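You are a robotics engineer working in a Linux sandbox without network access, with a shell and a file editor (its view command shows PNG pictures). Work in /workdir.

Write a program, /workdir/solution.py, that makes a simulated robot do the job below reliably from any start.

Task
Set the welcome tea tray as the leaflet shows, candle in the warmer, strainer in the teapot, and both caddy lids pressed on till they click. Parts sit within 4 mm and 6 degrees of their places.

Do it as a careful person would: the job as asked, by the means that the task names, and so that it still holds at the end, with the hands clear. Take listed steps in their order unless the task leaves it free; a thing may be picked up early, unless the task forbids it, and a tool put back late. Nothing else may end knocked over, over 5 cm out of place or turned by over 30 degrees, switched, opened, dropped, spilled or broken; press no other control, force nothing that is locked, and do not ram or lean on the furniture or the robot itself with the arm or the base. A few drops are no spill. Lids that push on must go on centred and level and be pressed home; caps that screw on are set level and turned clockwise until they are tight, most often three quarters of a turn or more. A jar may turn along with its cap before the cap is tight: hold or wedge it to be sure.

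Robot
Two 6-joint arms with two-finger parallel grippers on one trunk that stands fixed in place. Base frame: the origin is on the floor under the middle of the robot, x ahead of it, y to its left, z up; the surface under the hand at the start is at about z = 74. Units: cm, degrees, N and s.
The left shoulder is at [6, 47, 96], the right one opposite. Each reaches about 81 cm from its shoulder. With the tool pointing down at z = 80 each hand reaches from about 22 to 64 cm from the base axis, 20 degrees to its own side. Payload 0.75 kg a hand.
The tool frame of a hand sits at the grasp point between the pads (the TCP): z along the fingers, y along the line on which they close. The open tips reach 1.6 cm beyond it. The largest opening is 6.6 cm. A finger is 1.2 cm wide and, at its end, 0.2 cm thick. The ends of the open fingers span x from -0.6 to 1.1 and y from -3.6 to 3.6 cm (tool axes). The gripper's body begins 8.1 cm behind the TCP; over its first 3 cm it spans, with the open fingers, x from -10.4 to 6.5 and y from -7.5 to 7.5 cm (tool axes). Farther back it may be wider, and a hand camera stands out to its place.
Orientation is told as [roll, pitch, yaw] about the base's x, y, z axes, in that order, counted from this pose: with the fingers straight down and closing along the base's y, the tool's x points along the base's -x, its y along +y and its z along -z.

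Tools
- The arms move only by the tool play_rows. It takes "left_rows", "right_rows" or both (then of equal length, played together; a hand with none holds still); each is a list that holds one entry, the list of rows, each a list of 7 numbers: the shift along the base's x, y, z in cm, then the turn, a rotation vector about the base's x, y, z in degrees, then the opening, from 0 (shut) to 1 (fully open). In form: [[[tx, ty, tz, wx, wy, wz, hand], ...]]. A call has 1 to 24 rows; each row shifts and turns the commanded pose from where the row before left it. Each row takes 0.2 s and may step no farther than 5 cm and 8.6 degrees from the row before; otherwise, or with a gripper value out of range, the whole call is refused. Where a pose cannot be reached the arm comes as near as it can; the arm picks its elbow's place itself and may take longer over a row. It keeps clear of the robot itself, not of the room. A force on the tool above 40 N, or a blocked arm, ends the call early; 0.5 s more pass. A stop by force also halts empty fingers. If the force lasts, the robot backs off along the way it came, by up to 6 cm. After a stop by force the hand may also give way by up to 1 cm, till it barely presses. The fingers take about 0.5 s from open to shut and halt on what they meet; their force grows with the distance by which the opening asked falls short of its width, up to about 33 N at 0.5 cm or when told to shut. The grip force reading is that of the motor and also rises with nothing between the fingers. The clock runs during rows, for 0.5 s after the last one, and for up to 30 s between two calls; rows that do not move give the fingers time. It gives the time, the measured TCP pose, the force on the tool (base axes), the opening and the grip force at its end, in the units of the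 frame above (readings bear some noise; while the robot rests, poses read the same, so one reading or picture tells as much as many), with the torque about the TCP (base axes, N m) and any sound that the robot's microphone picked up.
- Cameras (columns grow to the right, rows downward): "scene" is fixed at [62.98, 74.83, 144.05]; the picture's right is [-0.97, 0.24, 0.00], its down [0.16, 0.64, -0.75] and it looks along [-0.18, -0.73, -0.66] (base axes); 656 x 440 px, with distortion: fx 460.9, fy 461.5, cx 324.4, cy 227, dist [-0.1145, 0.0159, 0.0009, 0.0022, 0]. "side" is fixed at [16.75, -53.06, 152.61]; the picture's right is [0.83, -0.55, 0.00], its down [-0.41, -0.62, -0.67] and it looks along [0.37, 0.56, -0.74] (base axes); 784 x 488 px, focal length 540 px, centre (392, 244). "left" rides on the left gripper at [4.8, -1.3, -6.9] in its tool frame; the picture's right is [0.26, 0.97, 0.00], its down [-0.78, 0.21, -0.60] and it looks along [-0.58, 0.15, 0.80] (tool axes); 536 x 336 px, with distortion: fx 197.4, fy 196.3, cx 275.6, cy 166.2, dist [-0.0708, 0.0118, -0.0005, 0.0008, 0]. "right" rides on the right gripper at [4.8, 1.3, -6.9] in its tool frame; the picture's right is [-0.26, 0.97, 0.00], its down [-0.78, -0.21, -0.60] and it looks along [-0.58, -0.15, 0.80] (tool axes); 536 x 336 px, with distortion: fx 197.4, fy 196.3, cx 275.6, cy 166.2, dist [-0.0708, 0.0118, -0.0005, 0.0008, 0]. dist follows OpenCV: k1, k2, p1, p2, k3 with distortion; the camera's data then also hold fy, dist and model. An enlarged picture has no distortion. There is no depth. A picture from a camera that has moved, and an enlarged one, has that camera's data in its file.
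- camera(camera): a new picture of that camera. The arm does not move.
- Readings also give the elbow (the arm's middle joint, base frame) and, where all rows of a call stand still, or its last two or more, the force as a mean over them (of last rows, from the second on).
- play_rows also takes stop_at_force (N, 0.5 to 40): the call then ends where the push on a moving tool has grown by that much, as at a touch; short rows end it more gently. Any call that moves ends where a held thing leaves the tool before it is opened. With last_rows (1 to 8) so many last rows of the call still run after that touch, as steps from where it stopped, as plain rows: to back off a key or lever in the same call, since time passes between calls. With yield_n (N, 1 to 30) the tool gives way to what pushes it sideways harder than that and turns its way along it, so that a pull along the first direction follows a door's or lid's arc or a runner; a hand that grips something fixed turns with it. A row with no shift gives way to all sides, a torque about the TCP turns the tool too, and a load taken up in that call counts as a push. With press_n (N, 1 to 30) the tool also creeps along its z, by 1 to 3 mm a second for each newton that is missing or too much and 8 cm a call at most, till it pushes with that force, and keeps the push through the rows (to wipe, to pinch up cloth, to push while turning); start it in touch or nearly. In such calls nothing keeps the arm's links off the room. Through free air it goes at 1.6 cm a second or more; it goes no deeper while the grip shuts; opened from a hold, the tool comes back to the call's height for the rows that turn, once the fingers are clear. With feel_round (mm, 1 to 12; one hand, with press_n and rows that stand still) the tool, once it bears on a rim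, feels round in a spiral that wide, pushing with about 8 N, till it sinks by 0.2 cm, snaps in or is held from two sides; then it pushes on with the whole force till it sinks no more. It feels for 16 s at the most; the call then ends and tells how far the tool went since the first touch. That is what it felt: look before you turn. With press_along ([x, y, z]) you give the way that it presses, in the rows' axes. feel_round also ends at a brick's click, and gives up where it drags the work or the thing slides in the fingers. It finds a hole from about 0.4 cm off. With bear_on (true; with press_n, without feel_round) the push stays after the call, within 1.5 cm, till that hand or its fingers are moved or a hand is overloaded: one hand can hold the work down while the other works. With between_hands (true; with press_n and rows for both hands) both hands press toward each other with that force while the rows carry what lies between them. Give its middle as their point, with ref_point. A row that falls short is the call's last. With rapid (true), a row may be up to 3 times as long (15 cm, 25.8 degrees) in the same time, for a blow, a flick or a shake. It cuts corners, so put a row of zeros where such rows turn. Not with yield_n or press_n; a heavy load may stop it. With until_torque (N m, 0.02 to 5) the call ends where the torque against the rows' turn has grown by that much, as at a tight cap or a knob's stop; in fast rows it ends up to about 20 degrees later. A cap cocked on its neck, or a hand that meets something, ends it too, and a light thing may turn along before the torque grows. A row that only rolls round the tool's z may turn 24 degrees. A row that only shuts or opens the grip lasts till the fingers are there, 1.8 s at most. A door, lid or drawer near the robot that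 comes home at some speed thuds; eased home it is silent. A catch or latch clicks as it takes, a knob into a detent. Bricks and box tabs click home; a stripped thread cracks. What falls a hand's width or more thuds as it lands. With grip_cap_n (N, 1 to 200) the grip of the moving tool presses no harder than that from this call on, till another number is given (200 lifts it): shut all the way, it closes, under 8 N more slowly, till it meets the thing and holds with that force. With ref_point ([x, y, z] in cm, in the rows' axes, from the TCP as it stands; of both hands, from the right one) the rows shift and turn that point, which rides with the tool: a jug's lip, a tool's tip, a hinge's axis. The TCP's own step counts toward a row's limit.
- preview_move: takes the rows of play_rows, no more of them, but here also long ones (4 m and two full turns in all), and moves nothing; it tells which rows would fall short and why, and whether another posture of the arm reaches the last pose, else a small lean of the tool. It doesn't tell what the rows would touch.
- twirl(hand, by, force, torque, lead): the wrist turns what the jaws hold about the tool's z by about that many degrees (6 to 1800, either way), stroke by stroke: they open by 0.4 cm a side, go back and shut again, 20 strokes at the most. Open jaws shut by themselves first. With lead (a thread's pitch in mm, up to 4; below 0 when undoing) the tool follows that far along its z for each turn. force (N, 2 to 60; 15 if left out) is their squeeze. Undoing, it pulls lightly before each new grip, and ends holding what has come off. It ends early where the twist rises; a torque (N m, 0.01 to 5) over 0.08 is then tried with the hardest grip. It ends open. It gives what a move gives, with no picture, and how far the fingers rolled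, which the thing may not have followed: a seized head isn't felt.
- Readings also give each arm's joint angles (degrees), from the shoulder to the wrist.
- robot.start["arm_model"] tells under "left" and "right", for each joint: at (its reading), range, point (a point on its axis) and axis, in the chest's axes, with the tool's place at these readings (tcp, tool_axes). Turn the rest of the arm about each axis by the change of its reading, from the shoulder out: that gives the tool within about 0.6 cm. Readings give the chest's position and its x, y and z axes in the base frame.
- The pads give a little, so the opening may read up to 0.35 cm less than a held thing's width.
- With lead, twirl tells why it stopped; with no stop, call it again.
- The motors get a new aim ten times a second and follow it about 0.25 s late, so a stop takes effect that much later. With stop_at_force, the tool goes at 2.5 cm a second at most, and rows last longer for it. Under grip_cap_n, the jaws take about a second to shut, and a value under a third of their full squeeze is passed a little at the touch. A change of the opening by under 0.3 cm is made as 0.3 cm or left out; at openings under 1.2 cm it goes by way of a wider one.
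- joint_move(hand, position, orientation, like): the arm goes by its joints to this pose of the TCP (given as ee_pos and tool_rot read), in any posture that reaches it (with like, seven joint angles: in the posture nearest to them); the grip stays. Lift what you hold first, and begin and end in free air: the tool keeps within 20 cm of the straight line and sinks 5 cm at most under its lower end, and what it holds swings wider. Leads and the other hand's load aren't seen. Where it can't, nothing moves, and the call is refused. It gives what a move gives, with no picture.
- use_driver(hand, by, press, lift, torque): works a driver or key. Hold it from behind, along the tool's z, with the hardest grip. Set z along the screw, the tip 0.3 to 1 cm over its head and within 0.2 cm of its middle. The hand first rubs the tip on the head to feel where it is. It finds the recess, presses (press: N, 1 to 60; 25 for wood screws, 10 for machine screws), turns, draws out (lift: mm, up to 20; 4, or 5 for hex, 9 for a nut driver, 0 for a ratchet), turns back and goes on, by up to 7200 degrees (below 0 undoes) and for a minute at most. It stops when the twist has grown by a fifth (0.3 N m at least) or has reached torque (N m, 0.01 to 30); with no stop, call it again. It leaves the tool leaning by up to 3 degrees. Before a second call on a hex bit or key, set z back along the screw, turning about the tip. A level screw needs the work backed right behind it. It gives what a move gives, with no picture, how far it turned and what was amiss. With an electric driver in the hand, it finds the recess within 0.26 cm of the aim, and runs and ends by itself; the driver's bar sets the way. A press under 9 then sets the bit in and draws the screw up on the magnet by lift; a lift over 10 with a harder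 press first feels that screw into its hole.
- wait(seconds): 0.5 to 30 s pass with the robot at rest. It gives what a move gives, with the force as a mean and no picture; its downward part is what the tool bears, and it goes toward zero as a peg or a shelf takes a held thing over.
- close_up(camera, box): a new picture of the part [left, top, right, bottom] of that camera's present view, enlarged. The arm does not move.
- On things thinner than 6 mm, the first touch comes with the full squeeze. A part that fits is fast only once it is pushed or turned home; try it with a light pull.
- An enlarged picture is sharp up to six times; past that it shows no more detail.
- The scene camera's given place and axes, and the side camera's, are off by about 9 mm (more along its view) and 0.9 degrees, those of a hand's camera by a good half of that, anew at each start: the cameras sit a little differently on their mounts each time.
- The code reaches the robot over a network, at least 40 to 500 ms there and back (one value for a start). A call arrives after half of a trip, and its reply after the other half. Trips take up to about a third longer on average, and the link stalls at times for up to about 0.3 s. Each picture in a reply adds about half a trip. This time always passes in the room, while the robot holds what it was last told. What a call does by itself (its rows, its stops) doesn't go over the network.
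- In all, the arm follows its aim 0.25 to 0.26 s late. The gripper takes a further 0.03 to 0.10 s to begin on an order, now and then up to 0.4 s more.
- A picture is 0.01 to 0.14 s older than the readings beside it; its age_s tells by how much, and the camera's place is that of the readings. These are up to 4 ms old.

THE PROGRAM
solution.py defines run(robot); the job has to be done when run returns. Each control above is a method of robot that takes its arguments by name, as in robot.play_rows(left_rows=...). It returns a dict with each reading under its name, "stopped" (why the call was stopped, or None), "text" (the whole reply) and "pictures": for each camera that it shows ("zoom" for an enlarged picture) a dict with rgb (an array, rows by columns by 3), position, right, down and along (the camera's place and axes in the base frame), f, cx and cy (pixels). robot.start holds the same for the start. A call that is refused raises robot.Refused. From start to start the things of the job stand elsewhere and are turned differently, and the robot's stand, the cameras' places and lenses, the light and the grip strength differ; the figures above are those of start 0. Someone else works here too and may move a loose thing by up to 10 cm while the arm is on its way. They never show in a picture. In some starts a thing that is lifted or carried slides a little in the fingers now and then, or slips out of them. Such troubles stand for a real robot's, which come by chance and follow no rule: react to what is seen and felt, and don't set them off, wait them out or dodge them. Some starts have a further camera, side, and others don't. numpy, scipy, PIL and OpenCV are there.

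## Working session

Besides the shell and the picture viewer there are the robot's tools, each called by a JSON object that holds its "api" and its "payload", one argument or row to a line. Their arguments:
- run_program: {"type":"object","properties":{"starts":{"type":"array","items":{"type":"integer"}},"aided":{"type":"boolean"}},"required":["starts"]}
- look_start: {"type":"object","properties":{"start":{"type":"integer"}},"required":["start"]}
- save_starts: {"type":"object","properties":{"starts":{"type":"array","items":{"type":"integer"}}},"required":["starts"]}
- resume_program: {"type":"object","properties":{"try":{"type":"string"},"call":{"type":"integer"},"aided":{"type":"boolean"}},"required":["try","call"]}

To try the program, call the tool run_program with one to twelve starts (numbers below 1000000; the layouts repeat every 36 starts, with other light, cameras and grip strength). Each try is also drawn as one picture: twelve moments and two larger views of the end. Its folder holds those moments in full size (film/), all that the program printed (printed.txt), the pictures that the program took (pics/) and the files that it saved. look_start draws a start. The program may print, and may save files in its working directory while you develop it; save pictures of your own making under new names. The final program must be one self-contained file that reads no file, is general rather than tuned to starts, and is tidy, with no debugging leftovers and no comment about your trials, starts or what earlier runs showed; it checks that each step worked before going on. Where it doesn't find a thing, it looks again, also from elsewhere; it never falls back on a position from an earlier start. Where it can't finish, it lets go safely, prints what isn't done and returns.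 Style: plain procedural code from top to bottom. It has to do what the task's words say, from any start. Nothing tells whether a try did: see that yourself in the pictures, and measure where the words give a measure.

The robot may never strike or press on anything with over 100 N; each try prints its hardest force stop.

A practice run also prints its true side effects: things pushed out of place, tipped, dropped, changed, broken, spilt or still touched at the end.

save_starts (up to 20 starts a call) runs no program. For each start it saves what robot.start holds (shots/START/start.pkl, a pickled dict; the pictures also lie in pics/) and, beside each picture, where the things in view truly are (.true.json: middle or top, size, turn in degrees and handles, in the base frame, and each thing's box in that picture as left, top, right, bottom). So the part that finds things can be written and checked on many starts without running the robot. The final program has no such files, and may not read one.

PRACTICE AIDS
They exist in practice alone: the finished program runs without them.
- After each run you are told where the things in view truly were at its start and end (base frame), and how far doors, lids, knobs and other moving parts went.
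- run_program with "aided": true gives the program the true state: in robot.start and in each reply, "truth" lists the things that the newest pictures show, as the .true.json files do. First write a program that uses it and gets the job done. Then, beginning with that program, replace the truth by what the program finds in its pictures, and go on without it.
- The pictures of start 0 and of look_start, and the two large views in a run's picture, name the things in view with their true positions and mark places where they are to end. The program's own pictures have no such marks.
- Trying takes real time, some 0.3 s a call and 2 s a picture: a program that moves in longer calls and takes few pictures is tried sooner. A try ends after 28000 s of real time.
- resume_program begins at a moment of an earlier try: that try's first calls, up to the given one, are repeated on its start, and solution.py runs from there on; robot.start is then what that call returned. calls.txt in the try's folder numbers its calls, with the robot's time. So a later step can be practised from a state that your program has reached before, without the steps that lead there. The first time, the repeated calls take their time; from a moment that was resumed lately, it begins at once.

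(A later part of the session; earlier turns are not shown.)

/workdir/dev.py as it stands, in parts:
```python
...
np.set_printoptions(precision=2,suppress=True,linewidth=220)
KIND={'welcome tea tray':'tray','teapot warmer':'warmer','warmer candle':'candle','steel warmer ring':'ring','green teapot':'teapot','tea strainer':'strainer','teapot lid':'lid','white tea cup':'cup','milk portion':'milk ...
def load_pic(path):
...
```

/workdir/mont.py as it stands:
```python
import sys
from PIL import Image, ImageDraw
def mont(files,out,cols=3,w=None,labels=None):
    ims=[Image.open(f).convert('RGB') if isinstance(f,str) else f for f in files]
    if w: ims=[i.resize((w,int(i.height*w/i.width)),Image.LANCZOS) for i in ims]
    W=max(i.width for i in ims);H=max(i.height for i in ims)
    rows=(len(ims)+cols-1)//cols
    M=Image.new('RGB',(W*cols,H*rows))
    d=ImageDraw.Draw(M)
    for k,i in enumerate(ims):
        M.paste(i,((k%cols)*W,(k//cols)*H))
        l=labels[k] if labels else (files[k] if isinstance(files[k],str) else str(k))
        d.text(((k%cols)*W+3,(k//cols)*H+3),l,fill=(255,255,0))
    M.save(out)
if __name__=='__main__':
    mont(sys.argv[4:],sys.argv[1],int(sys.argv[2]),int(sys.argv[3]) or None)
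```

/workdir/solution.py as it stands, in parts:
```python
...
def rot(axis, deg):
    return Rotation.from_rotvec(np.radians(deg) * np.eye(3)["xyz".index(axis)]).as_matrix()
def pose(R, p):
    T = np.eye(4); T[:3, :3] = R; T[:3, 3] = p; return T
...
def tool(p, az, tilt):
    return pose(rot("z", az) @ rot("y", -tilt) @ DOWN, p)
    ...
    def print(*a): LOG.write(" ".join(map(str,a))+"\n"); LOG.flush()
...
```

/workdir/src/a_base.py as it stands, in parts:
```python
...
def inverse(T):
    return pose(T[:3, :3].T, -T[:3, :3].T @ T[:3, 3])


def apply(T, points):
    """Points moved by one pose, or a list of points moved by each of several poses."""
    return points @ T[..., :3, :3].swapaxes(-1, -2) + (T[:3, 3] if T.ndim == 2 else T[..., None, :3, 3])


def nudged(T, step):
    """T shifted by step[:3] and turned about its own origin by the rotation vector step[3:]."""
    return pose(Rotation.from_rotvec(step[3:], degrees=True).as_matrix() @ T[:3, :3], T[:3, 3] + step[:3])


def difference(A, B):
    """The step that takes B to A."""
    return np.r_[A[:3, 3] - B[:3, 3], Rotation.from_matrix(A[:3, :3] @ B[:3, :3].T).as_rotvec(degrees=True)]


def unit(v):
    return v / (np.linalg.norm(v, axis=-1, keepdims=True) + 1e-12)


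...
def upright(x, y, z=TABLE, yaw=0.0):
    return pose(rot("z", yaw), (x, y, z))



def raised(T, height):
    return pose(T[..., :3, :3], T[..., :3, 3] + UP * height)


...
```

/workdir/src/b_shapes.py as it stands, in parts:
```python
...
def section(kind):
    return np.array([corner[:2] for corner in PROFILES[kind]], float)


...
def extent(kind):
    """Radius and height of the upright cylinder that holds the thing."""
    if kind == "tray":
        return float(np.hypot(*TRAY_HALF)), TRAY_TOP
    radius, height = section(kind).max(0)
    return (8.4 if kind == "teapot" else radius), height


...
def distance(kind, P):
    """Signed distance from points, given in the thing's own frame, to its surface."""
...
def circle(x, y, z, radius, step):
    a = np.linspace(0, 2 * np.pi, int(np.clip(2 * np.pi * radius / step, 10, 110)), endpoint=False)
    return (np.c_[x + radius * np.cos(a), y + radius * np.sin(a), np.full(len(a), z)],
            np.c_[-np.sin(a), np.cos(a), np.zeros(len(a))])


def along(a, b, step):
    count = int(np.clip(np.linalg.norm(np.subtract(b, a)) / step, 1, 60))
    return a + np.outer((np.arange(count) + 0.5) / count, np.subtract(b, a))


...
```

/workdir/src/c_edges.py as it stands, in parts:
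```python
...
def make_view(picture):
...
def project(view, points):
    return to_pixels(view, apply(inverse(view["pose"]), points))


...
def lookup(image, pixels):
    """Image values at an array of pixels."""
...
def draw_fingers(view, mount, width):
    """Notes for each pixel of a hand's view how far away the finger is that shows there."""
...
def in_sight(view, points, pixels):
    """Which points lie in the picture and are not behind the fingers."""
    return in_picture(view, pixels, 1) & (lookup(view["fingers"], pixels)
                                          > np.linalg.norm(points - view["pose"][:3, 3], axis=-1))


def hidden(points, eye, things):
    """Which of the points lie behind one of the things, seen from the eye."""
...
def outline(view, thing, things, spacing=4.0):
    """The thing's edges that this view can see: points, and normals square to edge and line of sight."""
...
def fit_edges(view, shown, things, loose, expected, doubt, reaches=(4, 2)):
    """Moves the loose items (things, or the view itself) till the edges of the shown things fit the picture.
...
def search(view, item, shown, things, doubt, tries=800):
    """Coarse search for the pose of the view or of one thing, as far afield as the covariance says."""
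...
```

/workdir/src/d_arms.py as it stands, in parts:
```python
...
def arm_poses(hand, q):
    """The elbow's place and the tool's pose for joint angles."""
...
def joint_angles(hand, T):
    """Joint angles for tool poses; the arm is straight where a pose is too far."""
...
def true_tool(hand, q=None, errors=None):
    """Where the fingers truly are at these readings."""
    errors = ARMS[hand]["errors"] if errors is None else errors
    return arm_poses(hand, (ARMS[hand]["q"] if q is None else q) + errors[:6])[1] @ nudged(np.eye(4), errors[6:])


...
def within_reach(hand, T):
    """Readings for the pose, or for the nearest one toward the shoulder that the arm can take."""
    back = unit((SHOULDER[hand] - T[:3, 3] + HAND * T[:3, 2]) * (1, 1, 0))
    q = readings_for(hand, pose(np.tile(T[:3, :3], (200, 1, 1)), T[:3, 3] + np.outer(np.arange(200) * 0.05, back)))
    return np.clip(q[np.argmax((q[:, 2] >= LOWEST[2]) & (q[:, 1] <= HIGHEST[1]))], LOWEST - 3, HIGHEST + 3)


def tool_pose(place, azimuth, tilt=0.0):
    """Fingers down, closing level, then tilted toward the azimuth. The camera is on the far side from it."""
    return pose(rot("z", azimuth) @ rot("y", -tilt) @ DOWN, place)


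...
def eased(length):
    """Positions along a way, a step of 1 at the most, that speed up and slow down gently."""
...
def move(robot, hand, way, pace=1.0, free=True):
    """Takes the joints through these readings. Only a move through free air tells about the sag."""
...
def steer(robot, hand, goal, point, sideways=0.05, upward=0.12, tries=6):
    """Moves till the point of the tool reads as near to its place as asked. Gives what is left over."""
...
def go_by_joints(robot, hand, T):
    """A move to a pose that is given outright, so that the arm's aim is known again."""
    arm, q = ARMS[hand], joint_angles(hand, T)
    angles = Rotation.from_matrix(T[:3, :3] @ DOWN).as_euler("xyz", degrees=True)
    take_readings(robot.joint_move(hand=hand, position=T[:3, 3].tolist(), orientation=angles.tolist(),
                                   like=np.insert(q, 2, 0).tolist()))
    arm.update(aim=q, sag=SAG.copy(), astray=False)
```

View /tmp/g.png

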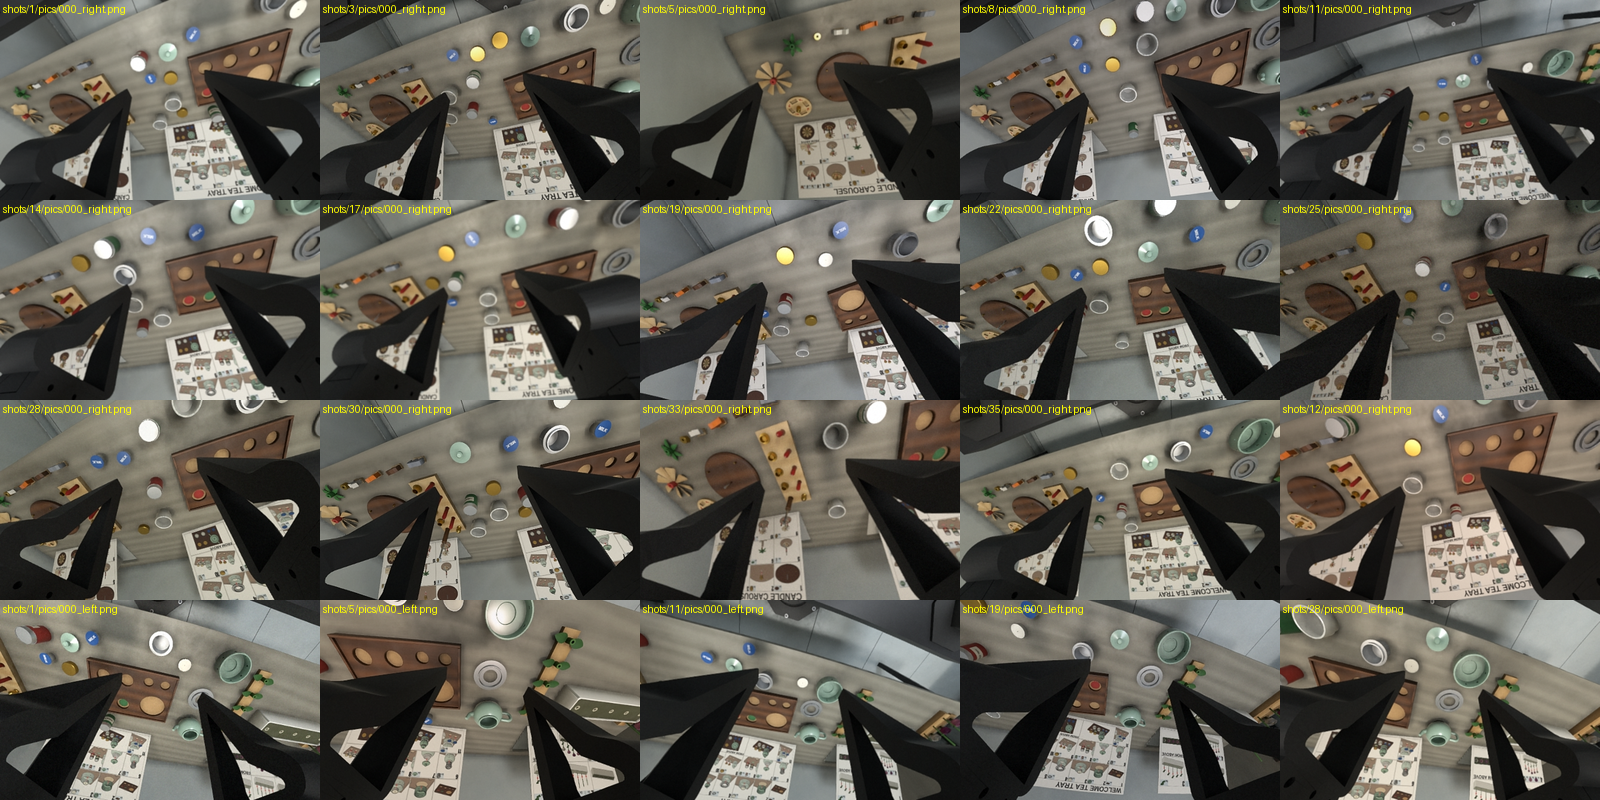

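```bash
cd /workdir && cat > src/e_world.py <<'E'


# ------------------------------------------------------------------ what is known about the table
# One Kalman filter holds both arms' errors and the poses of all things, so each picture of a hand's camera
# calibrates the arm and locates the things at once. A held thing is kept apart, as its pose in the tool.

KINDS = {"tray": "tray", "warmer": "warmer", "candle": "candle", "ring": "ring", "teapot": "teapot",
         "strainer": "strainer", "lid": "lid", "green": "caddy", "red": "caddy", "cap 1": "cap", "cap 2": "cap",
         "cup 1": "cup", "cup 2": "cup", "milk 1": "milk", "milk 2": "milk"}
SLOTS = {"left": slice(0, 12), "right": slice(12, 24)}
SLOTS.update({name: slice(24 + 6 * k, 30 + 6 * k) for k, name in enumerate(KINDS)})
OFFSETS = np.array([1.2, 1.2, 2.0, 2.5, 3.0, 3.0])
SLACK = np.array([0.14, 0.14, 0.12, 0.3, 0.3, 0.3])
THINGS, WORLD = {}, {}


def spread(sideways, upward, tilt, turn):
    return np.diag(np.square([sideways, sideways, upward, tilt, tilt, turn]))


def forget(name, doubt):
    WORLD["doubt"][SLOTS[name]] = 0
    WORLD["doubt"][:, SLOTS[name]] = 0
    WORLD["doubt"][SLOTS[name], SLOTS[name]] = doubt


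def loosen(thing, sideways, upward=0.0, tilt=0.0, turn=0.0):
    slot = SLOTS[thing["name"]]
    WORLD["doubt"][slot, slot] += spread(sideways, upward, tilt, turn if thing["kind"] in ("tray", "teapot") else 0)


def put_on_map(name, T, sideways=0.3, upward=0.01, tilt=0.05):
    thing = THINGS.setdefault(name, {"name": name, "kind": KINDS[name]})
    thing.update(pose=T, misses=0, held=False)
    forget(name, spread(sideways, upward, tilt, 10 * sideways if name in ("tray", "teapot") else 0.01))
    WORLD["heights"] = None
    return thing


def standing(*but):
    return [thing for thing in THINGS.values() if not thing["held"] and not any(thing is other for other in but)]


def camera_pose(view, errors=None):
    return true_tool(view["hand"], view["q"], errors) @ ARMS[view["hand"]]["mount"]


def take_view(robot, hand):
    view = make_view(robot.camera(camera=hand)["pictures"][hand])
    view.update(hand=hand, tool=ARMS[hand]["read"])
    return view


def prepare(view):
    arm = ARMS[view["hand"]]
    view["q"] = joint_angles(view["hand"], view["read"] @ inverse(arm["read mount"]))
    view["pose"] = camera_pose(view)
    draw_fingers(view, arm["mount"], arm["width"])
    return view


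def calibrate_mount(hand, views):
    """Finds where the camera sits, as read and in truth, from pictures in which the open fingers stay put."""
    mounts = np.median([inverse(view["tool"]) @ view["read"] for view in views], 0)
    read = pose(Rotation.from_matrix(mounts[:3, :3]).as_matrix(), mounts[:3, 3])
    view = {key: views[0][key] for key in ("rgb", "f", "scale", "centre", "dist")}
    view.update(pose=read, log=np.median([each["log"] for each in views], 0),
                fingers=np.full_like(views[0]["fingers"], FAR))
    fingers, doubt = [{"name": "fingers", "kind": "fingers", "pose": np.eye(4)}], spread(0.35, 0.45, 0.35, 0.35)
    search(view, view, fingers, fingers, doubt, 2000)
    fit_edges(view, fingers, fingers, [view], [read], doubt, (3, 2, 2))
    ARMS[hand].update({"read mount": read, "mount": view["pose"]})


def agreement(found):
    """The share of all edge points that were found."""
    return sum(share * count for share, count in found.values()) / (sum(count for _, count in found.values()) + 10)


def observe(view, tries=500):
    """Takes one view into the filter. Gives each shown thing's share of edges found, and their number."""
    arm, slot = ARMS[view["hand"]], SLOTS[view["hand"]]
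    way = difference(view["read"], arm.get("last look", np.eye(4)))
    keep = 0.97 * np.exp(-np.linalg.norm(way[:3]) / 12 - np.linalg.norm(way[3:]) / 40)
    S, slack = WORLD["doubt"], slice(slot.start + 6, slot.stop)
    arm["last look"] = view["read"]
    arm["errors"][6:] *= keep
    S[slack] *= keep
    S[:, slack] *= keep
    S[slack, slack] += np.diag((1 - keep ** 2) * SLACK ** 2)
    view["pose"] = camera_pose(view)
    eye = view["pose"][:3, 3]
    near = [thing for thing in standing() if np.linalg.norm(thing["pose"][:3, 3] - eye) < 55]
    for thing in THINGS.values():
        if thing["held"]:
            thing["pose"] = true_tool(view["hand"], view["q"]) @ thing["grip"]
    blocking = near + [thing for thing in THINGS.values() if thing["held"]]
    shown = [thing for thing in near if not thing["misses"] and len(outline(view, thing, [], 8.0)[0]) > 3]
    if not shown:
        return {}
    H = np.zeros((6 + 6 * len(shown), len(S)))
    H[:6, slot] = np.array([difference(camera_pose(view, arm["errors"] + 0.01 * e), view["pose"]) * 100
                            for e in np.eye(12)]).T
    for k, thing in enumerate(shown):
        loosen(thing, 0.012, 0.004, 0.02, 0.03)
        H[6 + 6 * k:12 + 6 * k, SLOTS[thing["name"]]] = np.eye(6)
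    loose, before = [view] + shown, H @ S @ H.T
    expected = [item["pose"] for item in loose]
    search(view, view, shown, blocking, before[:6, :6] + spread(0.1, 0.1, 0.1, 0.1), tries)
    after, found = fit_edges(view, shown, blocking, loose, expected, before)
    step = np.concatenate([difference(item["pose"], T) for item, T in zip(loose, expected)])
    if agreement(found) < 0.4:
        for item, T in zip(loose, expected):
            item["pose"] = T
        return found
    gain = np.linalg.solve(before, H @ S).T
    for hand in HANDS:
        ARMS[hand]["errors"] += gain[SLOTS[hand]] @ step
    for thing in standing(*shown):
        thing["pose"] = nudged(thing["pose"], gain[SLOTS[thing["name"]]] @ step)
    S -= gain @ (before - after) @ gain.T
    S[:] = (S + S.T) / 2
    WORLD["heights"] = None
    return found


def refit(view, thing, doubt, tries=0):
    """Fits one thing to a view whose pose is taken as known. Gives the share of its edges that were found."""
    things, expected = list(THINGS.values()), thing["pose"]
    if tries:
        search(view, thing, [thing], things, doubt, tries)
    found = fit_edges(view, [thing], things, [thing], [expected], doubt, (4, 2) if tries else (7, 4, 2))[1]
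    return agreement(found)
E
cat > src/f_find.py <<'E'


# ------------------------------------------------------------------ finding things afresh

AREA = np.array([(22.0, -60.0), (88.0, 52.0)])
# The circles (radius, height) by which a kind of thing is spotted.
CIRCLES = {"warmer": [(4.59, 4.2), (4.24, 4.2)], "teapot": [(3.0, 7.4), (2.56, 7.4)],
           "ring": [(4.6, 0.9), (1.98, 0.9)], "cup": [(2.89, 5.1), (2.59, 5.1)], "strainer": [(3.0, 4.2), (2.19, 5.1)],
           "caddy": [(1.99, 6.0)], "lid": [(2.7, 0.9)], "cap": [(2.3, 1.6)], "milk": [(1.82, 2.5)],
           "candle": [(1.89, 1.6)]}
# Where on a thing to take its colour (radius, height), and that colour beside the table's, in logarithms:
# red less green, blue less green, brightness.
COLOURS = {"warmer": ([(1, 0.4), (3, 0.8), (4.59, 2), (4.22, 3)], (-0.16, -0.01, -0.1)),
           "teapot": ([(4.66, 4.75), (4.15, 5.82), (2.8, 7.4)], (-0.17, 0.0, 0.1)),
           "ring": ([(2.5, 0.87), (4, 0.87)], (-0.04, 0.09, 0.1)),
           "cup": ([(2.75, 5.2), (2.78, 3.5), (2.55, 4.4)], (-0.03, 0.05, 0.25)),
           "strainer": ([(2.35, 2), (2.3, 5), (2.75, 4.18), (2.19, 4)], (-0.03, 0.09, 0.1)),
           "green": ([(2.19, 0.7), (2.19, 4.1)], (-0.4, -0.26, -0.9)),
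           "red": ([(2.19, 0.7), (2.19, 4.1)], (0.7, 0.0, -0.9)),
           "lid": ([(1.7, 1.31), (2.3, 1.13)], (-0.17, 0.01, 0.25)),
           "cap": ([(0.8, 1.6), (1.7, 1.6)], (0.17, -0.62, -0.2)),
           "milk": ([(1.2, 2.5), (1.5, 2.5)], (-0.4, 0.5, -0.15)),
           "candle": ([(0.8, 1.6), (1.4, 1.6)], (-0.02, 0.04, 0.55))}


def grid(area, cell, height):
    x, y = np.meshgrid(np.arange(area[0, 0], area[1, 0], cell), np.arange(area[0, 1], area[1, 1], cell), indexing="ij")
    return np.stack([x, y, np.full_like(x, height)], -1).astype(np.float32)


def colours_at(view, points):
    """Colours beside the table's, and which of the points are in sight."""
    pixels = project(view, points)
    r, g, b = np.moveaxis(np.log(lookup(view["rgb"], pixels) + np.float32(8)), -1, 0)
    colours = np.stack([r - g, b - g, (r + g + b) / 3], -1) - ARMS[view["hand"]].get("table", 0)
    return colours, in_sight(view, points, pixels)


def learn_table_colour(hand, views):
    ARMS[hand]["table"] = 0
    samples = [colours_at(view, grid(np.array([(30, -42), (72, 42)]), 1.0, TABLE)) for view in views]
    ARMS[hand]["table"] = np.median(np.vstack([colours[seen] for colours, seen in samples]), 0)


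@functools.cache
def tray_templates():
    x, y = np.mgrid[-19:19.1:0.8, -19:19.1:0.8] - 0.1
    templates = []
    for yaw in range(0, 360, 6):
        u, v = np.moveaxis(np.stack([x, y], -1) @ rot("z", yaw)[:2, :2], -1, 0)
        out = np.maximum(abs(u) - TRAY_HALF[0], abs(v) - TRAY_HALF[1])
        floor = np.any([np.hypot(u - a, v - b) < r for name, (a, b, r) in RECESSES.items() if KINDS[name] != "caddy"], 0)
        wood, cork = (out < 0) - 1.5 * ((out > 0) & (out < 2.5)), (out < 0) * (floor - 0.25)
        templates.append((yaw, np.dstack([wood, 2 * cork]).astype(np.float32) / float((out < 0).sum())))
    return templates


def spot_tray(view):
    """The likeliest pose of the tray in this view, by its brown wood and the cork in its recesses, and a score."""
    points = grid(AREA + [(-19, -19), (19, 19)], 0.8, TABLE + TRAY_DECK)
    colours, seen = colours_at(view, points)
    wood = np.clip(colours[..., 0] / 0.07 - 0.8, 0, 1) * seen
    cork = wood * np.clip(colours[..., 2] / 0.2 + 1.6, 0, 1)
    image, best = np.dstack([wood - 0.4 * seen, cork]).astype(np.float32), (-1, None)
    for yaw, template in tray_templates():
        _, score, _, (j, i) = cv2.minMaxLoc(cv2.matchTemplate(image, template, cv2.TM_CCORR))
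        if score > best[0]:
            best = score, upright(*points[i + 24, j + 24, :2], yaw=yaw)
    return best


def edge_field(views, points):
    """Edge directions in a level plane as doubled angles, summed over the views, and how many views see each point."""
    field, count = np.zeros(points.shape[:2] + (2,), np.float32), np.zeros(points.shape[:2], np.float32)
    for view in views:
        pixels = project(view, points)
        steep = unit(view["pose"][:3, 3].astype(np.float32) - points)[..., 2]
        seen = cv2.erode(in_sight(view, points, pixels).astype(np.float32), np.ones((3, 3))) * steep ** 2
        image = cv2.GaussianBlur(lookup(view["log"], pixels), (0, 0), 0.6)
        gx, gy = cv2.Sobel(image, -1, 0, 1) / 8, cv2.Sobel(image, -1, 1, 0) / 8
        xx, yy, xy = (np.einsum("ijk,ijk->ij", a, b) for a, b in ((gx, gx), (gy, gy), (gx, gy)))
        field += np.dstack([xx - yy, 2 * xy]) * (seen / (xx + yy + 0.035 ** 2))[..., None]
        count += seen
    return field, count


def circle_spots(views, kinds, area, floor, cell=0.22):
    """For each kind the places, best first, where the views show its circles."""
    fields, spots = {}, {}
    for kind in kinds:
        score = 0
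        for radius, height in CIRCLES[kind]:
            points = grid(area, cell, floor + height)
            if height not in fields:
                fields[height] = edge_field(views, points)
            field, count = fields[height]
            x, y = np.mgrid[-25:26, -25:26] * cell
            band, angle = np.exp(-0.5 * ((np.hypot(x, y) - radius) / 0.12) ** 2), 2 * np.arctan2(y, x)
            band /= band.sum()
            match = sum(cv2.filter2D(field[..., k], -1, band * wave(angle)) for k, wave in enumerate((np.cos, np.sin)))
            score = score + match / (cv2.filter2D(count, -1, band) + 0.25) / len(CIRCLES[kind])
        peaks = np.argwhere((score == cv2.dilate(score, np.ones((9, 9)))) & (score > 0.15))
        peaks = sorted(peaks, key=lambda peak: -score[tuple(peak)])[:14]
        spots[kind] = [(float(score[tuple(peak)]), points[tuple(peak)][:2]) for peak in peaks]
    return spots


def colour_match(views, thing):
    """From 1 where the thing's place has its colour down to 0."""
    probes, colour = COLOURS.get(thing["name"]) or COLOURS[thing["kind"]]
    points = np.vstack([circle(0, 0, z, r, 0.5)[0] for r, z in probes])
    points, taken = apply(thing["pose"], points), []
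    for view in views:
        colours, seen = colours_at(view, points)
        if seen.any():
            taken.append(colours[seen][~hidden(points[seen], view["pose"][:3, 3], [thing])])
    if sum(map(len, taken)) < 5:
        return 0.0
    miss = np.vstack(taken) - colour
    tolerance = 0.045 + 0.3 * np.hypot(*colour[:2])
    return float(np.exp(-0.5 * ((miss[:, :2] ** 2).sum(1) / tolerance ** 2 + (miss[:, 2] / 0.5) ** 2)).mean())


def teapot_turn(views, T):
    """T turned so that handle and spout lie where the views show green and their edges."""
    middles = np.vstack([along(np.array(a), np.array(b), 0.3) for tube in TUBES for a, b in zip(tube, tube[1:])])
    middles = middles[abs(middles[:, 0]) > 5.2]
    turns = T @ pose(rot("z", np.arange(0, 360, 2.0)))
    points, score = apply(turns, np.c_[middles[:, 0], np.zeros(len(middles)), middles[:, 1]]), 0
    body = {"kind": "teapot", "pose": T}
    for view in views:
        colours, seen = colours_at(view, points)
        green = np.exp(-0.5 * ((colours[..., :2] - COLOURS["teapot"][1][:2]) ** 2).sum(-1) / 0.07 ** 2)
        score = score + np.where(seen, green, 0.4).mean(1)
    return turns[np.argmax(score)]


def overlaps(thing, others):
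    own = section(thing["kind"])[:, 0].max()
    for other in others:
        if other["kind"] == "tray":
            local = apply(inverse(other["pose"]), thing["pose"][:3, 3])
            if local[2] < 0.3 and (abs(local[:2]) < np.add(TRAY_HALF, own - 0.8)).all():
                return True
        elif np.linalg.norm((thing["pose"] - other["pose"])[:2, 3]) < own + section(other["kind"])[:, 0].max() - 0.9:
            return True
    return False


def spot_things(views, names, area=AREA, floor=TABLE):
    """Looks for these things standing on a level. Gives the poses of those that the views show."""
    spots, guesses = circle_spots(views, {KINDS[name] for name in names}, area, floor), []
    others = [thing for thing in standing() if thing["name"] not in names]
    for name in names:
        for score, (x, y) in spots[KINDS[name]]:
            guess = {"name": name, "kind": KINDS[name], "pose": upright(x, y, floor)}
            if not overlaps(guess, others):
                guesses.append((score * colour_match(views, guess) ** 0.5, guess))
    chosen = {}
    for score, guess in sorted(guesses, key=lambda pair: -pair[0]):
        if score > 0.17 and guess["name"] not in chosen and not overlaps(guess, chosen.values()):
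            chosen[guess["name"]] = dict(guess, score=score)
    if "teapot" in chosen:
        chosen["teapot"]["pose"] = teapot_turn(views, chosen["teapot"]["pose"])
    return chosen


def map_clutter(views):
    """Marks where something other than the job's things stands: no view shows bare table there."""
    points = grid(AREA, 0.5, TABLE)
    bare, seen_by = np.zeros(points.shape[:2]), np.zeros(points.shape[:2])
    for view in views:
        colours, seen = colours_at(view, points)
        seen &= unit(view["pose"][:3, 3] - points)[..., 2] > 0.5
        bare += seen & (np.hypot(colours[..., 0], colours[..., 1]) < 0.06) & (abs(colours[..., 2] + 0.2) < 0.5)
        seen_by += seen
    taken = bare < 0.12 * seen_by + 0.5
    front = np.argmax((~taken).mean(1) > 0.4)
    for thing in standing():
        local = apply(inverse(thing["pose"]), points)
        taken &= np.min([distance(thing["kind"], local + UP * z) for z in np.arange(0.3, 8)], 0) > 1.3
        taken &= np.hypot(local[..., 0], local[..., 1]) > (5 if thing["kind"] == "teapot" else 0)
        taken &= np.hypot(local[..., 0], local[..., 1]) > extent(thing["kind"])[0] * (thing["kind"] not in ("tray", "teapot"))
    taken[:front + 3] = False
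    taken = cv2.morphologyEx(taken.astype(np.uint8), cv2.MORPH_OPEN, np.ones((2, 2), np.uint8))
    WORLD.update(clutter=cv2.morphologyEx(taken, cv2.MORPH_CLOSE, np.ones((5, 5), np.uint8)),
                 front=float(points[front, 0, 0]), heights=None)
E
cat > src/h_survey.py <<'E'


# ------------------------------------------------------------------ the first look round

# Where a hand looks from: bearing from its shoulder toward the middle, distance, height, tilt, turn.
PARKED = (0, 32, 102, -10, 0)
LOOKOUTS = [(8, 52, 99, 0, 0), (26, 54, 99, 0, -40), (42, 54, 99, 0, 10), (46, 40, 102, -15, -30),
            (30, 42, 100, -10, 50), (20, 33, 100, -15, 0)]


def lookout(hand, bearing, reach, height, tilt, turn):
    place = SHOULDER[hand] + rot("z", SIDE[hand] * bearing) @ (reach, 0, height - SHOULDER[hand][2])
    return tool_pose(place, SIDE[hand] * (bearing + turn), tilt)


def walk_round(robot, hand):
    """Takes a picture from each lookout and parks the arm."""
    views = []
    for numbers in LOOKOUTS + [PARKED]:
        move(robot, hand, [joint_angles(hand, lookout(hand, *numbers))])
        views.append(take_view(robot, hand))
    return views


def start_up(robot):
    WORLD["doubt"] = np.eye(24 + 6 * len(KINDS))
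    for hand in HANDS:
        ARMS[hand] = {"errors": np.zeros(12), "opening": 1.0}
    for hand in HANDS:
        go_by_joints(robot, hand, lookout(hand, *PARKED))


def calibrate(views):
    """Finds the tray and, from how it shows in the views, the errors of both arms."""
    for hand in HANDS:
        own = [view for view in views if view["hand"] == hand]
        calibrate_mount(hand, own)
        learn_table_colour(hand, [prepare(view) for view in own])
    spotted = sorted(((spot_tray(view), view) for view in views), key=lambda pair: -pair[0][0])
    T = spotted[0][0][1]
    for tries in (4000, 1000):
        tray = put_on_map("tray", T, 2.0 if tries > 1000 else 0.5)
        for hand in HANDS:
            forget(hand, np.diag(np.r_[OFFSETS, SLACK] ** 2))
        for (score, _), view in spotted:
            if score > 0.25:
                observe(view, tries)
        T = tray["pose"]


def map_things(views):
    """Finds the things that are not on the map yet, and refines everything with them."""
    for _ in range(2):
        missing = [name for name in KINDS if name not in THINGS]
        if missing:
            for name, guess in spot_things(views, missing).items():
                put_on_map(name, guess["pose"])
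            for view in views:
                observe(view)
    map_clutter(views)
E
cat > build.py <<'E'
import glob,sys
parts=[open(f).read() for f in sorted(glob.glob('/workdir/src/[a-y]_*.py'))]
s=''.join(parts)
for extra in sys.argv[1:]: s+='\n\n'+open(extra).read()
open('/workdir/solution.py','w').write(s); compile(s,'solution.py','exec'); print(len(s.split('\n')),'lines')
E
cat > exp3.py <<'E'
import json, time, pickle
np.set_printoptions(precision=2,suppress=True,linewidth=220)
def run(robot):
    LOG=open("log.txt","w")
    def log(*a): LOG.write(" ".join(map(str,a))+"\n"); LOG.flush()
    t0=time.time()
    start_up(robot)
    views=walk_round(robot,"left")+walk_round(robot,"right")
    pickle.dump([{k:v[k] for k in ("hand","tool","read")} for v in views],open("views.pkl","wb"))
    log("real",time.time()-t0)
    rng=np.random.default_rng(0); h="right"; arm=ARMS[h]
    for (b,r,z,tilt,turn) in [(35,45,92,0,0),(38,58,92,10,40),(38,68,92,35,0),(35,73,92,52,0)]:
        T=lookout(h,b,r,z,tilt,turn)
        move(robot,h,[within_reach(h,raised(T,4)),within_reach(h,T)])
        log("arrive",apply(true_tool(h),TIP)-apply(T,TIP),"sag",arm["sag"],"q",arm["q"])
        for d in ([0,0,-2],[.1,0,0],[0,-.15,0],[0,0,-1.2],[0,0,1.2]):
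            T=nudged(T,np.r_[d,0,0,0]); out=[]
            for k in range(5):
                miss=steer(robot,h,T,TIP,tries=1); out.append(str(miss))
                if np.hypot(*miss[:2])<.05 and abs(miss[2])<.12: break
            log("  ",d," ".join(out),"turn",np.linalg.norm(difference(true_tool(h),T)[3:]).round(1))
    log("real",time.time()-t0,"cpu",time.process_time())
E
python3 build.py exp3.py && python3 - <<'E'
exec(open('/workdir/dev.py').read())
for h in HANDS:
    for n in LOOKOUTS+[PARKED]: print(h,n,joint_angles(h,lookout(h,*n)), abs(arm_poses(h,joint_angles(h,lookout(h,*n)))[1]-lookout(h,*n)).max().round(5))
print(eased(.1),eased(1),eased(5),len(eased(19.5)))
E
```

```text
1065 lines
left (8, 52, 99, 0, 0) [ 8.   34.81 51.75 -0.   93.43 -0.  ] 0.0
left (26, 54, 99, 0, -40) [26.   41.38 40.08 -0.   98.54 40.  ] 0.0
left (42, 54, 99, 0, 10) [ 42.    41.38  40.08  -0.    98.54 -10.  ] 0.0
left (46, 40, 102, -15, -30) [ 42.67  17.19  75.8    6.78 100.4   27.11] 0.0
left (30, 42, 100, -10, 50) [ 33.44  16.96  79.26  -7.24  90.69 -46.21] 0.0
left (20, 33, 100, -15, 0) [20.    5.37 96.15 -0.   93.49 -0.  ] 0.0
left (0, 32, 102, -10, 0) [-0.   -0.4  98.73 -0.   91.67 -0.  ] 0.0
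right (8, 52, 99, 0, 0) [ 8.   34.81 51.75  0.   93.43 -0.  ] 0.0
right (26, 54, 99, 0, -40) [26.   41.38 40.08  0.   98.54 40.  ] 0.0
right (42, 54, 99, 0, 10) [ 42.    41.38  40.08   0.    98.54 -10.  ] 0.0
right (46, 40, 102, -15, -30) [ 42.67  17.19  75.8    6.78 100.4   27.11] 0.0
right (30, 42, 100, -10, 50) [ 33.44  16.96  79.26  -7.24  90.69 -46.21] 0.0
right (20, 33, 100, -15, 0) [20.    5.37 96.15 -0.   93.49 -0.  ] 0.0
right (0, 32, 102, -10, 0) [ 0.   -0.4  98.73  0.   91.67  0.  ] 0.0
[0.08 0.1 ] [0.14 0.5  0.81 0.96 1.  ] [0.17 0.59 1.26 2.09 2.93 3.77 4.41 4.78 4.95 5.  ] 24
```

{"api": "run_program", "payload": {
  "starts": [1,5,19,28,33,12]
}}

```text
start 1: the program ran to its end; ended at 165 s after 113 calls; force stops 0; side effects: none; picture: runs/009_start1/film.png
truly, at the start (base frame, cm): welcome tea tray middle [50.8, 6.0, 75.0], turned -90.0 degrees; teapot warmer middle [33.1, 34.7, 76.1], turned -159.0 degrees; warmer candle middle [36.4, 20.9, 74.8], turned 91.0 degrees; steel warmer ring middle [47.3, 30.7, 74.8], turned 91.0 degrees; green teapot middle [59.8, 30.7, 77.7], turned 87.0 degrees; tea strainer middle [31.8, 12.7, 76.5], turned -59.0 degrees; teapot lid middle [37.4, -13.8, 75.5], turned -166.0 degrees; white tea cup middle [54.3, -17.1, 76.6], turned 14.0 degrees; white tea cup middle [63.3, -25.2, 76.6], turned -171.0 degrees; milk portion middle [34.5, -5.9, 75.2], turned 132.0 degrees; milk portion middle [43.3, -21.6, 75.2], turned 2.0 degrees; green tea caddy middle [65.8, -2.6, 77.0], turned -97.0 degrees; red tea caddy middle [36.5, -22.1, 77.0], turned -44.0 degrees; caddy lid middle [45.9, -15.4, 74.8], turned -91.0 degrees; caddy lid middle [63.2, -15.4, 74.8], turned -41.0 degrees; thin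 red candle middle [39.3, -39.0, 77.9], turned 90.0 degrees
truly, at the end (base frame, cm): welcome tea tray middle [50.8, 6.0, 75.0], turned -90.0 degrees; teapot warmer middle [33.1, 34.7, 76.1], turned -159.0 degrees; warmer candle middle [36.4, 20.9, 74.8], turned 91.0 degrees; steel warmer ring middle [47.3, 30.7, 74.8], turned 91.0 degrees; green teapot middle [59.8, 30.7, 77.7], turned 87.0 degrees; tea strainer middle [31.8, 12.7, 76.5], turned -59.0 degrees; teapot lid middle [37.4, -13.8, 75.5], turned -166.0 degrees; white tea cup middle [54.3, -17.1, 76.6], turned 14.0 degrees; white tea cup middle [63.3, -25.2, 76.6], turned -171.0 degrees; milk portion middle [34.5, -5.9, 75.2], turned 132.0 degrees; milk portion middle [43.3, -21.6, 75.2], turned 2.0 degrees; green tea caddy middle [65.8, -2.6, 77.0], turned -97.0 degrees; red tea caddy middle [36.5, -22.1, 77.0], turned -44.0 degrees; caddy lid middle [45.9, -15.4, 74.8], turned -91.0 degrees; caddy lid middle [63.2, -15.4, 74.8], turned -41.0 degrees; tea tray leaflet middle [80.6, -5.0, 87.3], turned -92.0 degrees

start 5: the program ran to its end; ended at 173 s after 121 calls; force stops 0; side effects: none; picture: runs/009_start5/film.png
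truly, at the start (base frame, cm): welcome tea tray middle [55.6, 13.0, 75.0], turned -87.0 degrees; teapot warmer middle [37.1, 36.0, 76.1], turned 116.0 degrees; warmer candle middle [36.5, 25.2, 74.8], turned -136.0 degrees; steel warmer ring middle [52.1, 35.6, 74.8], turned 176.0 degrees; green teapot middle [64.3, 37.6, 77.7], turned 90.0 degrees; tea strainer middle [35.9, 15.2, 76.5], turned 73.0 degrees; teapot lid middle [35.6, 5.6, 75.5], turned -32.0 degrees; white tea cup middle [72.7, -16.8, 76.6], turned -6.0 degrees; white tea cup middle [57.3, -23.0, 76.6], turned 115.0 degrees; milk portion middle [36.0, -3.9, 75.2], turned -113.0 degrees; milk portion middle [71.6, 16.8, 75.2], turned 137.0 degrees; green tea caddy middle [41.5, -12.9, 77.0], turned 23.0 degrees; red tea caddy middle [55.0, -11.2, 77.0], turned -26.0 degrees; caddy lid middle [65.5, -26.5, 74.8], turned -94.0 degrees; caddy lid middle [63.1, -10.0, 74.8], turned -98.0 degrees; leaf sprig middle [45.3, 52.0, 76.4], turned -90.0 degrees
truly, at the end (base frame, cm): welcome tea tray middle [55.6, 13.0, 75.0], turned -87.0 degrees; teapot warmer middle [37.1, 36.0, 76.1], turned 116.0 degrees; warmer candle middle [36.5, 25.2, 74.8], turned -136.0 degrees; steel warmer ring middle [52.1, 35.6, 74.8], turned 176.0 degrees; green teapot middle [64.3, 37.6, 77.7], turned 90.0 degrees; tea strainer middle [35.9, 15.2, 76.5], turned 73.0 degrees; teapot lid middle [35.6, 5.6, 75.5], turned -32.0 degrees; white tea cup middle [72.7, -16.8, 76.6], turned -6.0 degrees; white tea cup middle [57.3, -23.0, 76.6], turned 115.0 degrees; milk portion middle [36.0, -3.9, 75.2], turned -113.0 degrees; milk portion middle [71.6, 16.8, 75.2], turned 137.0 degrees; green tea caddy middle [41.5, -12.9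, 77.0], turned 23.0 degrees; red tea caddy middle [55.0, -11.2, 77.0], turned -26.0 degrees; caddy lid middle [65.5, -26.5, 74.8], turned -94.0 degrees; caddy lid middle [63.1, -10.0, 74.8], turned -98.0 degrees; tea tray leaflet middle [86.1, 9.5, 87.3], turned -93.0 degrees

start 19: the program ran to its end; ended at 154 s after 103 calls; force stops 0; side effects: none; picture: runs/009_start19/film.png
truly, at the start (base frame, cm): welcome tea tray middle [61.2, -4.2, 75.0], turned 96.0 degrees; teapot warmer middle [34.8, 25.0, 76.1], turned -1.0 degrees; warmer candle middle [41.9, -18.3, 74.8], turned -75.0 degrees; steel warmer ring middle [46.9, 23.4, 74.8], turned 6.0 degrees; green teapot middle [65.7, 22.3, 77.7], turned 76.0 degrees; tea strainer middle [42.9, 0.8, 76.5], turned 49.0 degrees; teapot lid middle [37.5, 10.1, 75.5], turned 160.0 degrees; white tea cup middle [78.1, -36.5, 76.6], turned -134.0 degrees; white tea cup middle [61.2, -39.2, 76.6], turned 72.0 degrees; milk portion middle [35.7, -13.6, 75.2], turned -78.0 degrees; milk portion middle [53.6, -42.9, 75.2], turned 116.0 degrees; green tea caddy middle [44.9, -41.6, 77.0], turned 63.0 degrees; red tea caddy middle [51.2, -33.6, 77.0], turned 163.0 degrees; caddy lid middle [63.6, -28.4, 74.8], turned -55.0 degrees; caddy lid middle [37.6, -28.3, 74.8], turned -141.0 degrees; thin red candle middle [44.3, -49.0, 77.9], turned 90.0 degrees
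truly, at the end (base frame, cm): welcome tea tray middle [61.2, -4.2, 75.0], turned 96.0 degrees; teapot warmer middle [34.8, 25.0, 76.1], turned -1.0 degrees; warmer candle middle [41.9, -18.3, 74.8], turned -75.0 degrees; steel warmer ring middle [46.9, 23.4, 74.8], turned 6.0 degrees; green teapot middle [65.7, 22.3, 77.7], turned 76.0 degrees; tea strainer middle [42.9, 0.8, 76.5], turned 49.0 degrees; teapot lid middle [37.5, 10.1, 75.5], turned 160.0 degrees; white tea cup middle [78.1, -36.5, 76.6], turned -134.0 degrees; white tea cup middle [61.2, -39.2, 76.6], turned 72.0 degrees; milk portion middle [35.7, -13.6, 75.2], turned -78.0 degrees; milk portion middle [53.6, -42.9, 75.2], turned 116.0 degrees; green tea caddy middle [44.9, -41.6, 77.0], turned 63.0 degrees; red tea caddy middle [51.2, -33.6, 77.0], turned 163.0 degrees; caddy lid middle [63.6, -28.4, 74.8], turned -55.0 degrees; caddy lid middle [37.6, -28.3, 74.8], turned -141.0 degrees; tea tray leaflet middle [85.8, 5.4, 87.3], turned -94.0 degrees

start 28: the program ran to its end; ended at 176 s after 114 calls; force stops 0; side effects: none; picture: runs/009_start28/film.png
truly, at the start (base frame, cm): welcome tea tray middle [56.5, -8.7, 75.0], turned -91.0 degrees; teapot warmer middle [38.0, 18.9, 76.1], turned -175.0 degrees; warmer candle middle [41.6, 3.8, 74.8], turned 56.0 degrees; steel warmer ring middle [50.6, 17.3, 74.8], turned 64.0 degrees; green teapot middle [63.7, 17.6, 77.7], turned 88.0 degrees; tea strainer middle [39.8, -4.6, 76.5], turned -26.0 degrees; teapot lid middle [33.6, 8.8, 75.5], turned 76.0 degrees; white tea cup middle [36.4, -16.8, 76.6], turned -27.0 degrees; white tea cup middle [65.3, -32.6, 76.6], turned -155.0 degrees; milk portion middle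 [42.3, -34.9, 75.2], turned 113.0 degrees; milk portion middle [40.4, -42.2, 75.2], turned -113.0 degrees; green tea caddy middle [38.8, -25.6, 77.0], turned 4.0 degrees; red tea caddy middle [53.0, -30.5, 77.0], turned -1.0 degrees; caddy lid middle [51.4, -44.8, 74.8], turned 157.0 degrees; caddy lid middle [70.6, -43.4, 74.8], turned 110.0 degrees; leaf sprig middle [39.3, 32.0, 76.4], turned -96.0 degrees
truly, at the end (base frame, cm): welcome tea tray middle [56.5, -8.7, 75.0], turned -91.0 degrees; teapot warmer middle [38.0, 18.9, 76.1], turned -175.0 degrees; warmer candle middle [41.6, 3.8, 74.8], turned 56.0 degrees; steel warmer ring middle [50.6, 17.3, 74.8], turned 64.0 degrees; green teapot middle [63.7, 17.6, 77.7], turned 88.0 degrees; tea strainer middle [39.8, -4.6, 76.5], turned -26.0 degrees; teapot lid middle [33.6, 8.8, 75.5], turned 76.0 degrees; white tea cup middle [36.4, -16.8, 76.6], turned -27.0 degrees; white tea cup middle [65.3, -32.6, 76.6], turned -155.0 degrees; milk portion middle [42.3, -34.9, 75.2], turned 113.0 degrees; milk portion middle [40.4, -42.2, 75.2], turned -113.0 degrees; green tea caddy middle [38.8, -25.6, 77.0], turned 4.0 degrees; red tea caddy middle [53.0, -30.5, 77.0], turned -1.0 degrees; caddy lid middle [51.4, -44.8, 74.8], turned 157.0 degrees; caddy lid middle [70.6, -43.4, 74.8], turned 110.0 degrees; tea tray leaflet middle [85.4, -7.3, 87.3], turned -82.0 degrees

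start 33: the program ran to its end; ended at 181 s after 125 calls; force stops 0; side effects: none; picture: runs/009_start33/film.png
truly, at the start (base frame, cm): welcome tea tray middle [50.8, -4.0, 75.0], turned -90.0 degrees; teapot warmer middle [32.7, 20.6, 76.1], turned -162.0 degrees; warmer candle middle [65.6, -9.2, 74.8], turned -73.0 degrees; steel warmer ring middle [48.3, 20.1, 74.8], turned 165.0 degrees; green teapot middle [62.1, 21.9, 77.7], turned 83.0 degrees; tea strainer middle [31.7, 7.0, 76.5], turned -20.0 degrees; teapot lid middle [31.4, -40.8, 75.5], turned 53.0 degrees; white tea cup middle [43.4, -36.5, 76.6], turned 119.0 degrees; white tea cup middle [67.0, -39.1, 76.6], turned -88.0 degrees; milk portion middle [29.4, -17.4, 75.2], turned 143.0 degrees; milk portion middle [57.4, -24.2, 75.2], turned -13.0 degrees; green tea caddy middle [40.7, -27.7, 77.0], turned -31.0 degrees; red tea caddy middle [33.0, -32.2, 77.0], turned 66.0 degrees; caddy lid middle [65.9, -18.0, 74.8], turned 87.0 degrees; caddy lid middle [36.4, -4.5, 74.8], turned 86.0 degrees; thin red candle middle [44.3, -49.0, 77.9], turned 90.0 degrees
truly, at the end (base frame, cm): welcome tea tray middle [50.8, -4.0, 75.0], turned -90.0 degrees; teapot warmer middle [32.7, 20.6, 76.1], turned -162.0 degrees; warmer candle middle [65.6, -9.2, 74.8], turned -73.0 degrees; steel warmer ring middle [48.3, 20.1, 74.8], turned 165.0 degrees; green teapot middle [62.1, 21.9, 77.7], turned 83.0 degrees; tea strainer middle [31.7, 7.0, 76.5], turned -20.0 degrees; teapot lid middle [31.4, -40.8, 75.5], turned 53.0 degrees; white tea cup middle [43.4, -36.5, 76.6], turned 119.0 degrees; white tea cup middle [67.0, -39.1, 76.6], turned -88.0 degrees; milk portion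 middle [29.4, -17.4, 75.2], turned 143.0 degrees; milk portion middle [57.4, -24.2, 75.2], turned -13.0 degrees; green tea caddy middle [40.7, -27.7, 77.0], turned -31.0 degrees; red tea caddy middle [33.0, -32.2, 77.0], turned 66.0 degrees; caddy lid middle [65.9, -18.0, 74.8], turned 87.0 degrees; caddy lid middle [36.4, -4.5, 74.8], turned 86.0 degrees; tea tray leaflet middle [80.4, -5.5, 87.3], turned -91.0 degrees

start 12: the program ran to its end; ended at 203 s after 124 calls; force stops 0; side effects: none; picture: runs/009_start12/film.png
truly, at the start (base frame, cm): welcome tea tray middle [48.6, -9.5, 75.0], turned -91.0 degrees; teapot warmer middle [32.9, 13.9, 76.1], turned -87.0 degrees; warmer candle middle [31.4, 24.0, 74.8], turned -90.0 degrees; steel warmer ring middle [47.7, 19.6, 74.8], turned 165.0 degrees; green teapot middle [69.7, 13.6, 77.7], turned 89.0 degrees; tea strainer middle [33.8, -5.0, 76.5], turned 90.0 degrees; teapot lid middle [31.0, -13.2, 75.5], turned 78.0 degrees; white tea cup middle [61.2, -33.6, 76.6], turned 79.0 degrees; white tea cup middle [49.5, -37.0, 76.6], turned -34.0 degrees; milk portion middle [33.6, -24.5, 75.2], turned 30.0 degrees; milk portion middle [31.7, 3.5, 75.2], turned 36.0 degrees; green tea caddy middle [30.3, -48.4, 77.0], turned 177.0 degrees; red tea caddy middle [66.1, -26.0, 77.0], turned -81.0 degrees; caddy lid middle [39.7, -33.9, 74.8], turned -98.0 degrees; caddy lid middle [57.2, -46.9, 74.8], turned 56.0 degrees; leaf sprig middle [34.3, 32.0, 76.4], turned -96.0 degrees
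truly, at the end (base frame, cm): welcome tea tray middle [48.6, -9.5, 75.0], turned -91.0 degrees; teapot warmer middle [32.9, 13.9, 76.1], turned -87.0 degrees; warmer candle middle [31.4, 24.0, 74.8], turned -90.0 degrees; steel warmer ring middle [47.7, 19.6, 74.8], turned 165.0 degrees; green teapot middle [69.7, 13.6, 77.7], turned 89.0 degrees; tea strainer middle [33.8, -5.0, 76.5], turned 90.0 degrees; teapot lid middle [31.0, -13.2, 75.5], turned 78.0 degrees; white tea cup middle [61.2, -33.6, 76.6], turned 79.0 degrees; white tea cup middle [49.5, -37.0, 76.6], turned -34.0 degrees; milk portion middle [33.6, -24.5, 75.2], turned 30.0 degrees; milk portion middle [31.7, 3.5, 75.2], turned 36.0 degrees; green tea caddy middle [30.3, -48.4, 77.0], turned 177.0 degrees; red tea caddy middle [66.1, -26.0, 77.0], turned -81.0 degrees; caddy lid middle [39.7, -33.9, 74.8], turned -98.0 degrees; caddy lid middle [57.2, -46.9, 74.8], turned 56.0 degrees; tea tray leaflet middle [81.2, -21.0, 87.3], turned -86.0 degrees
```

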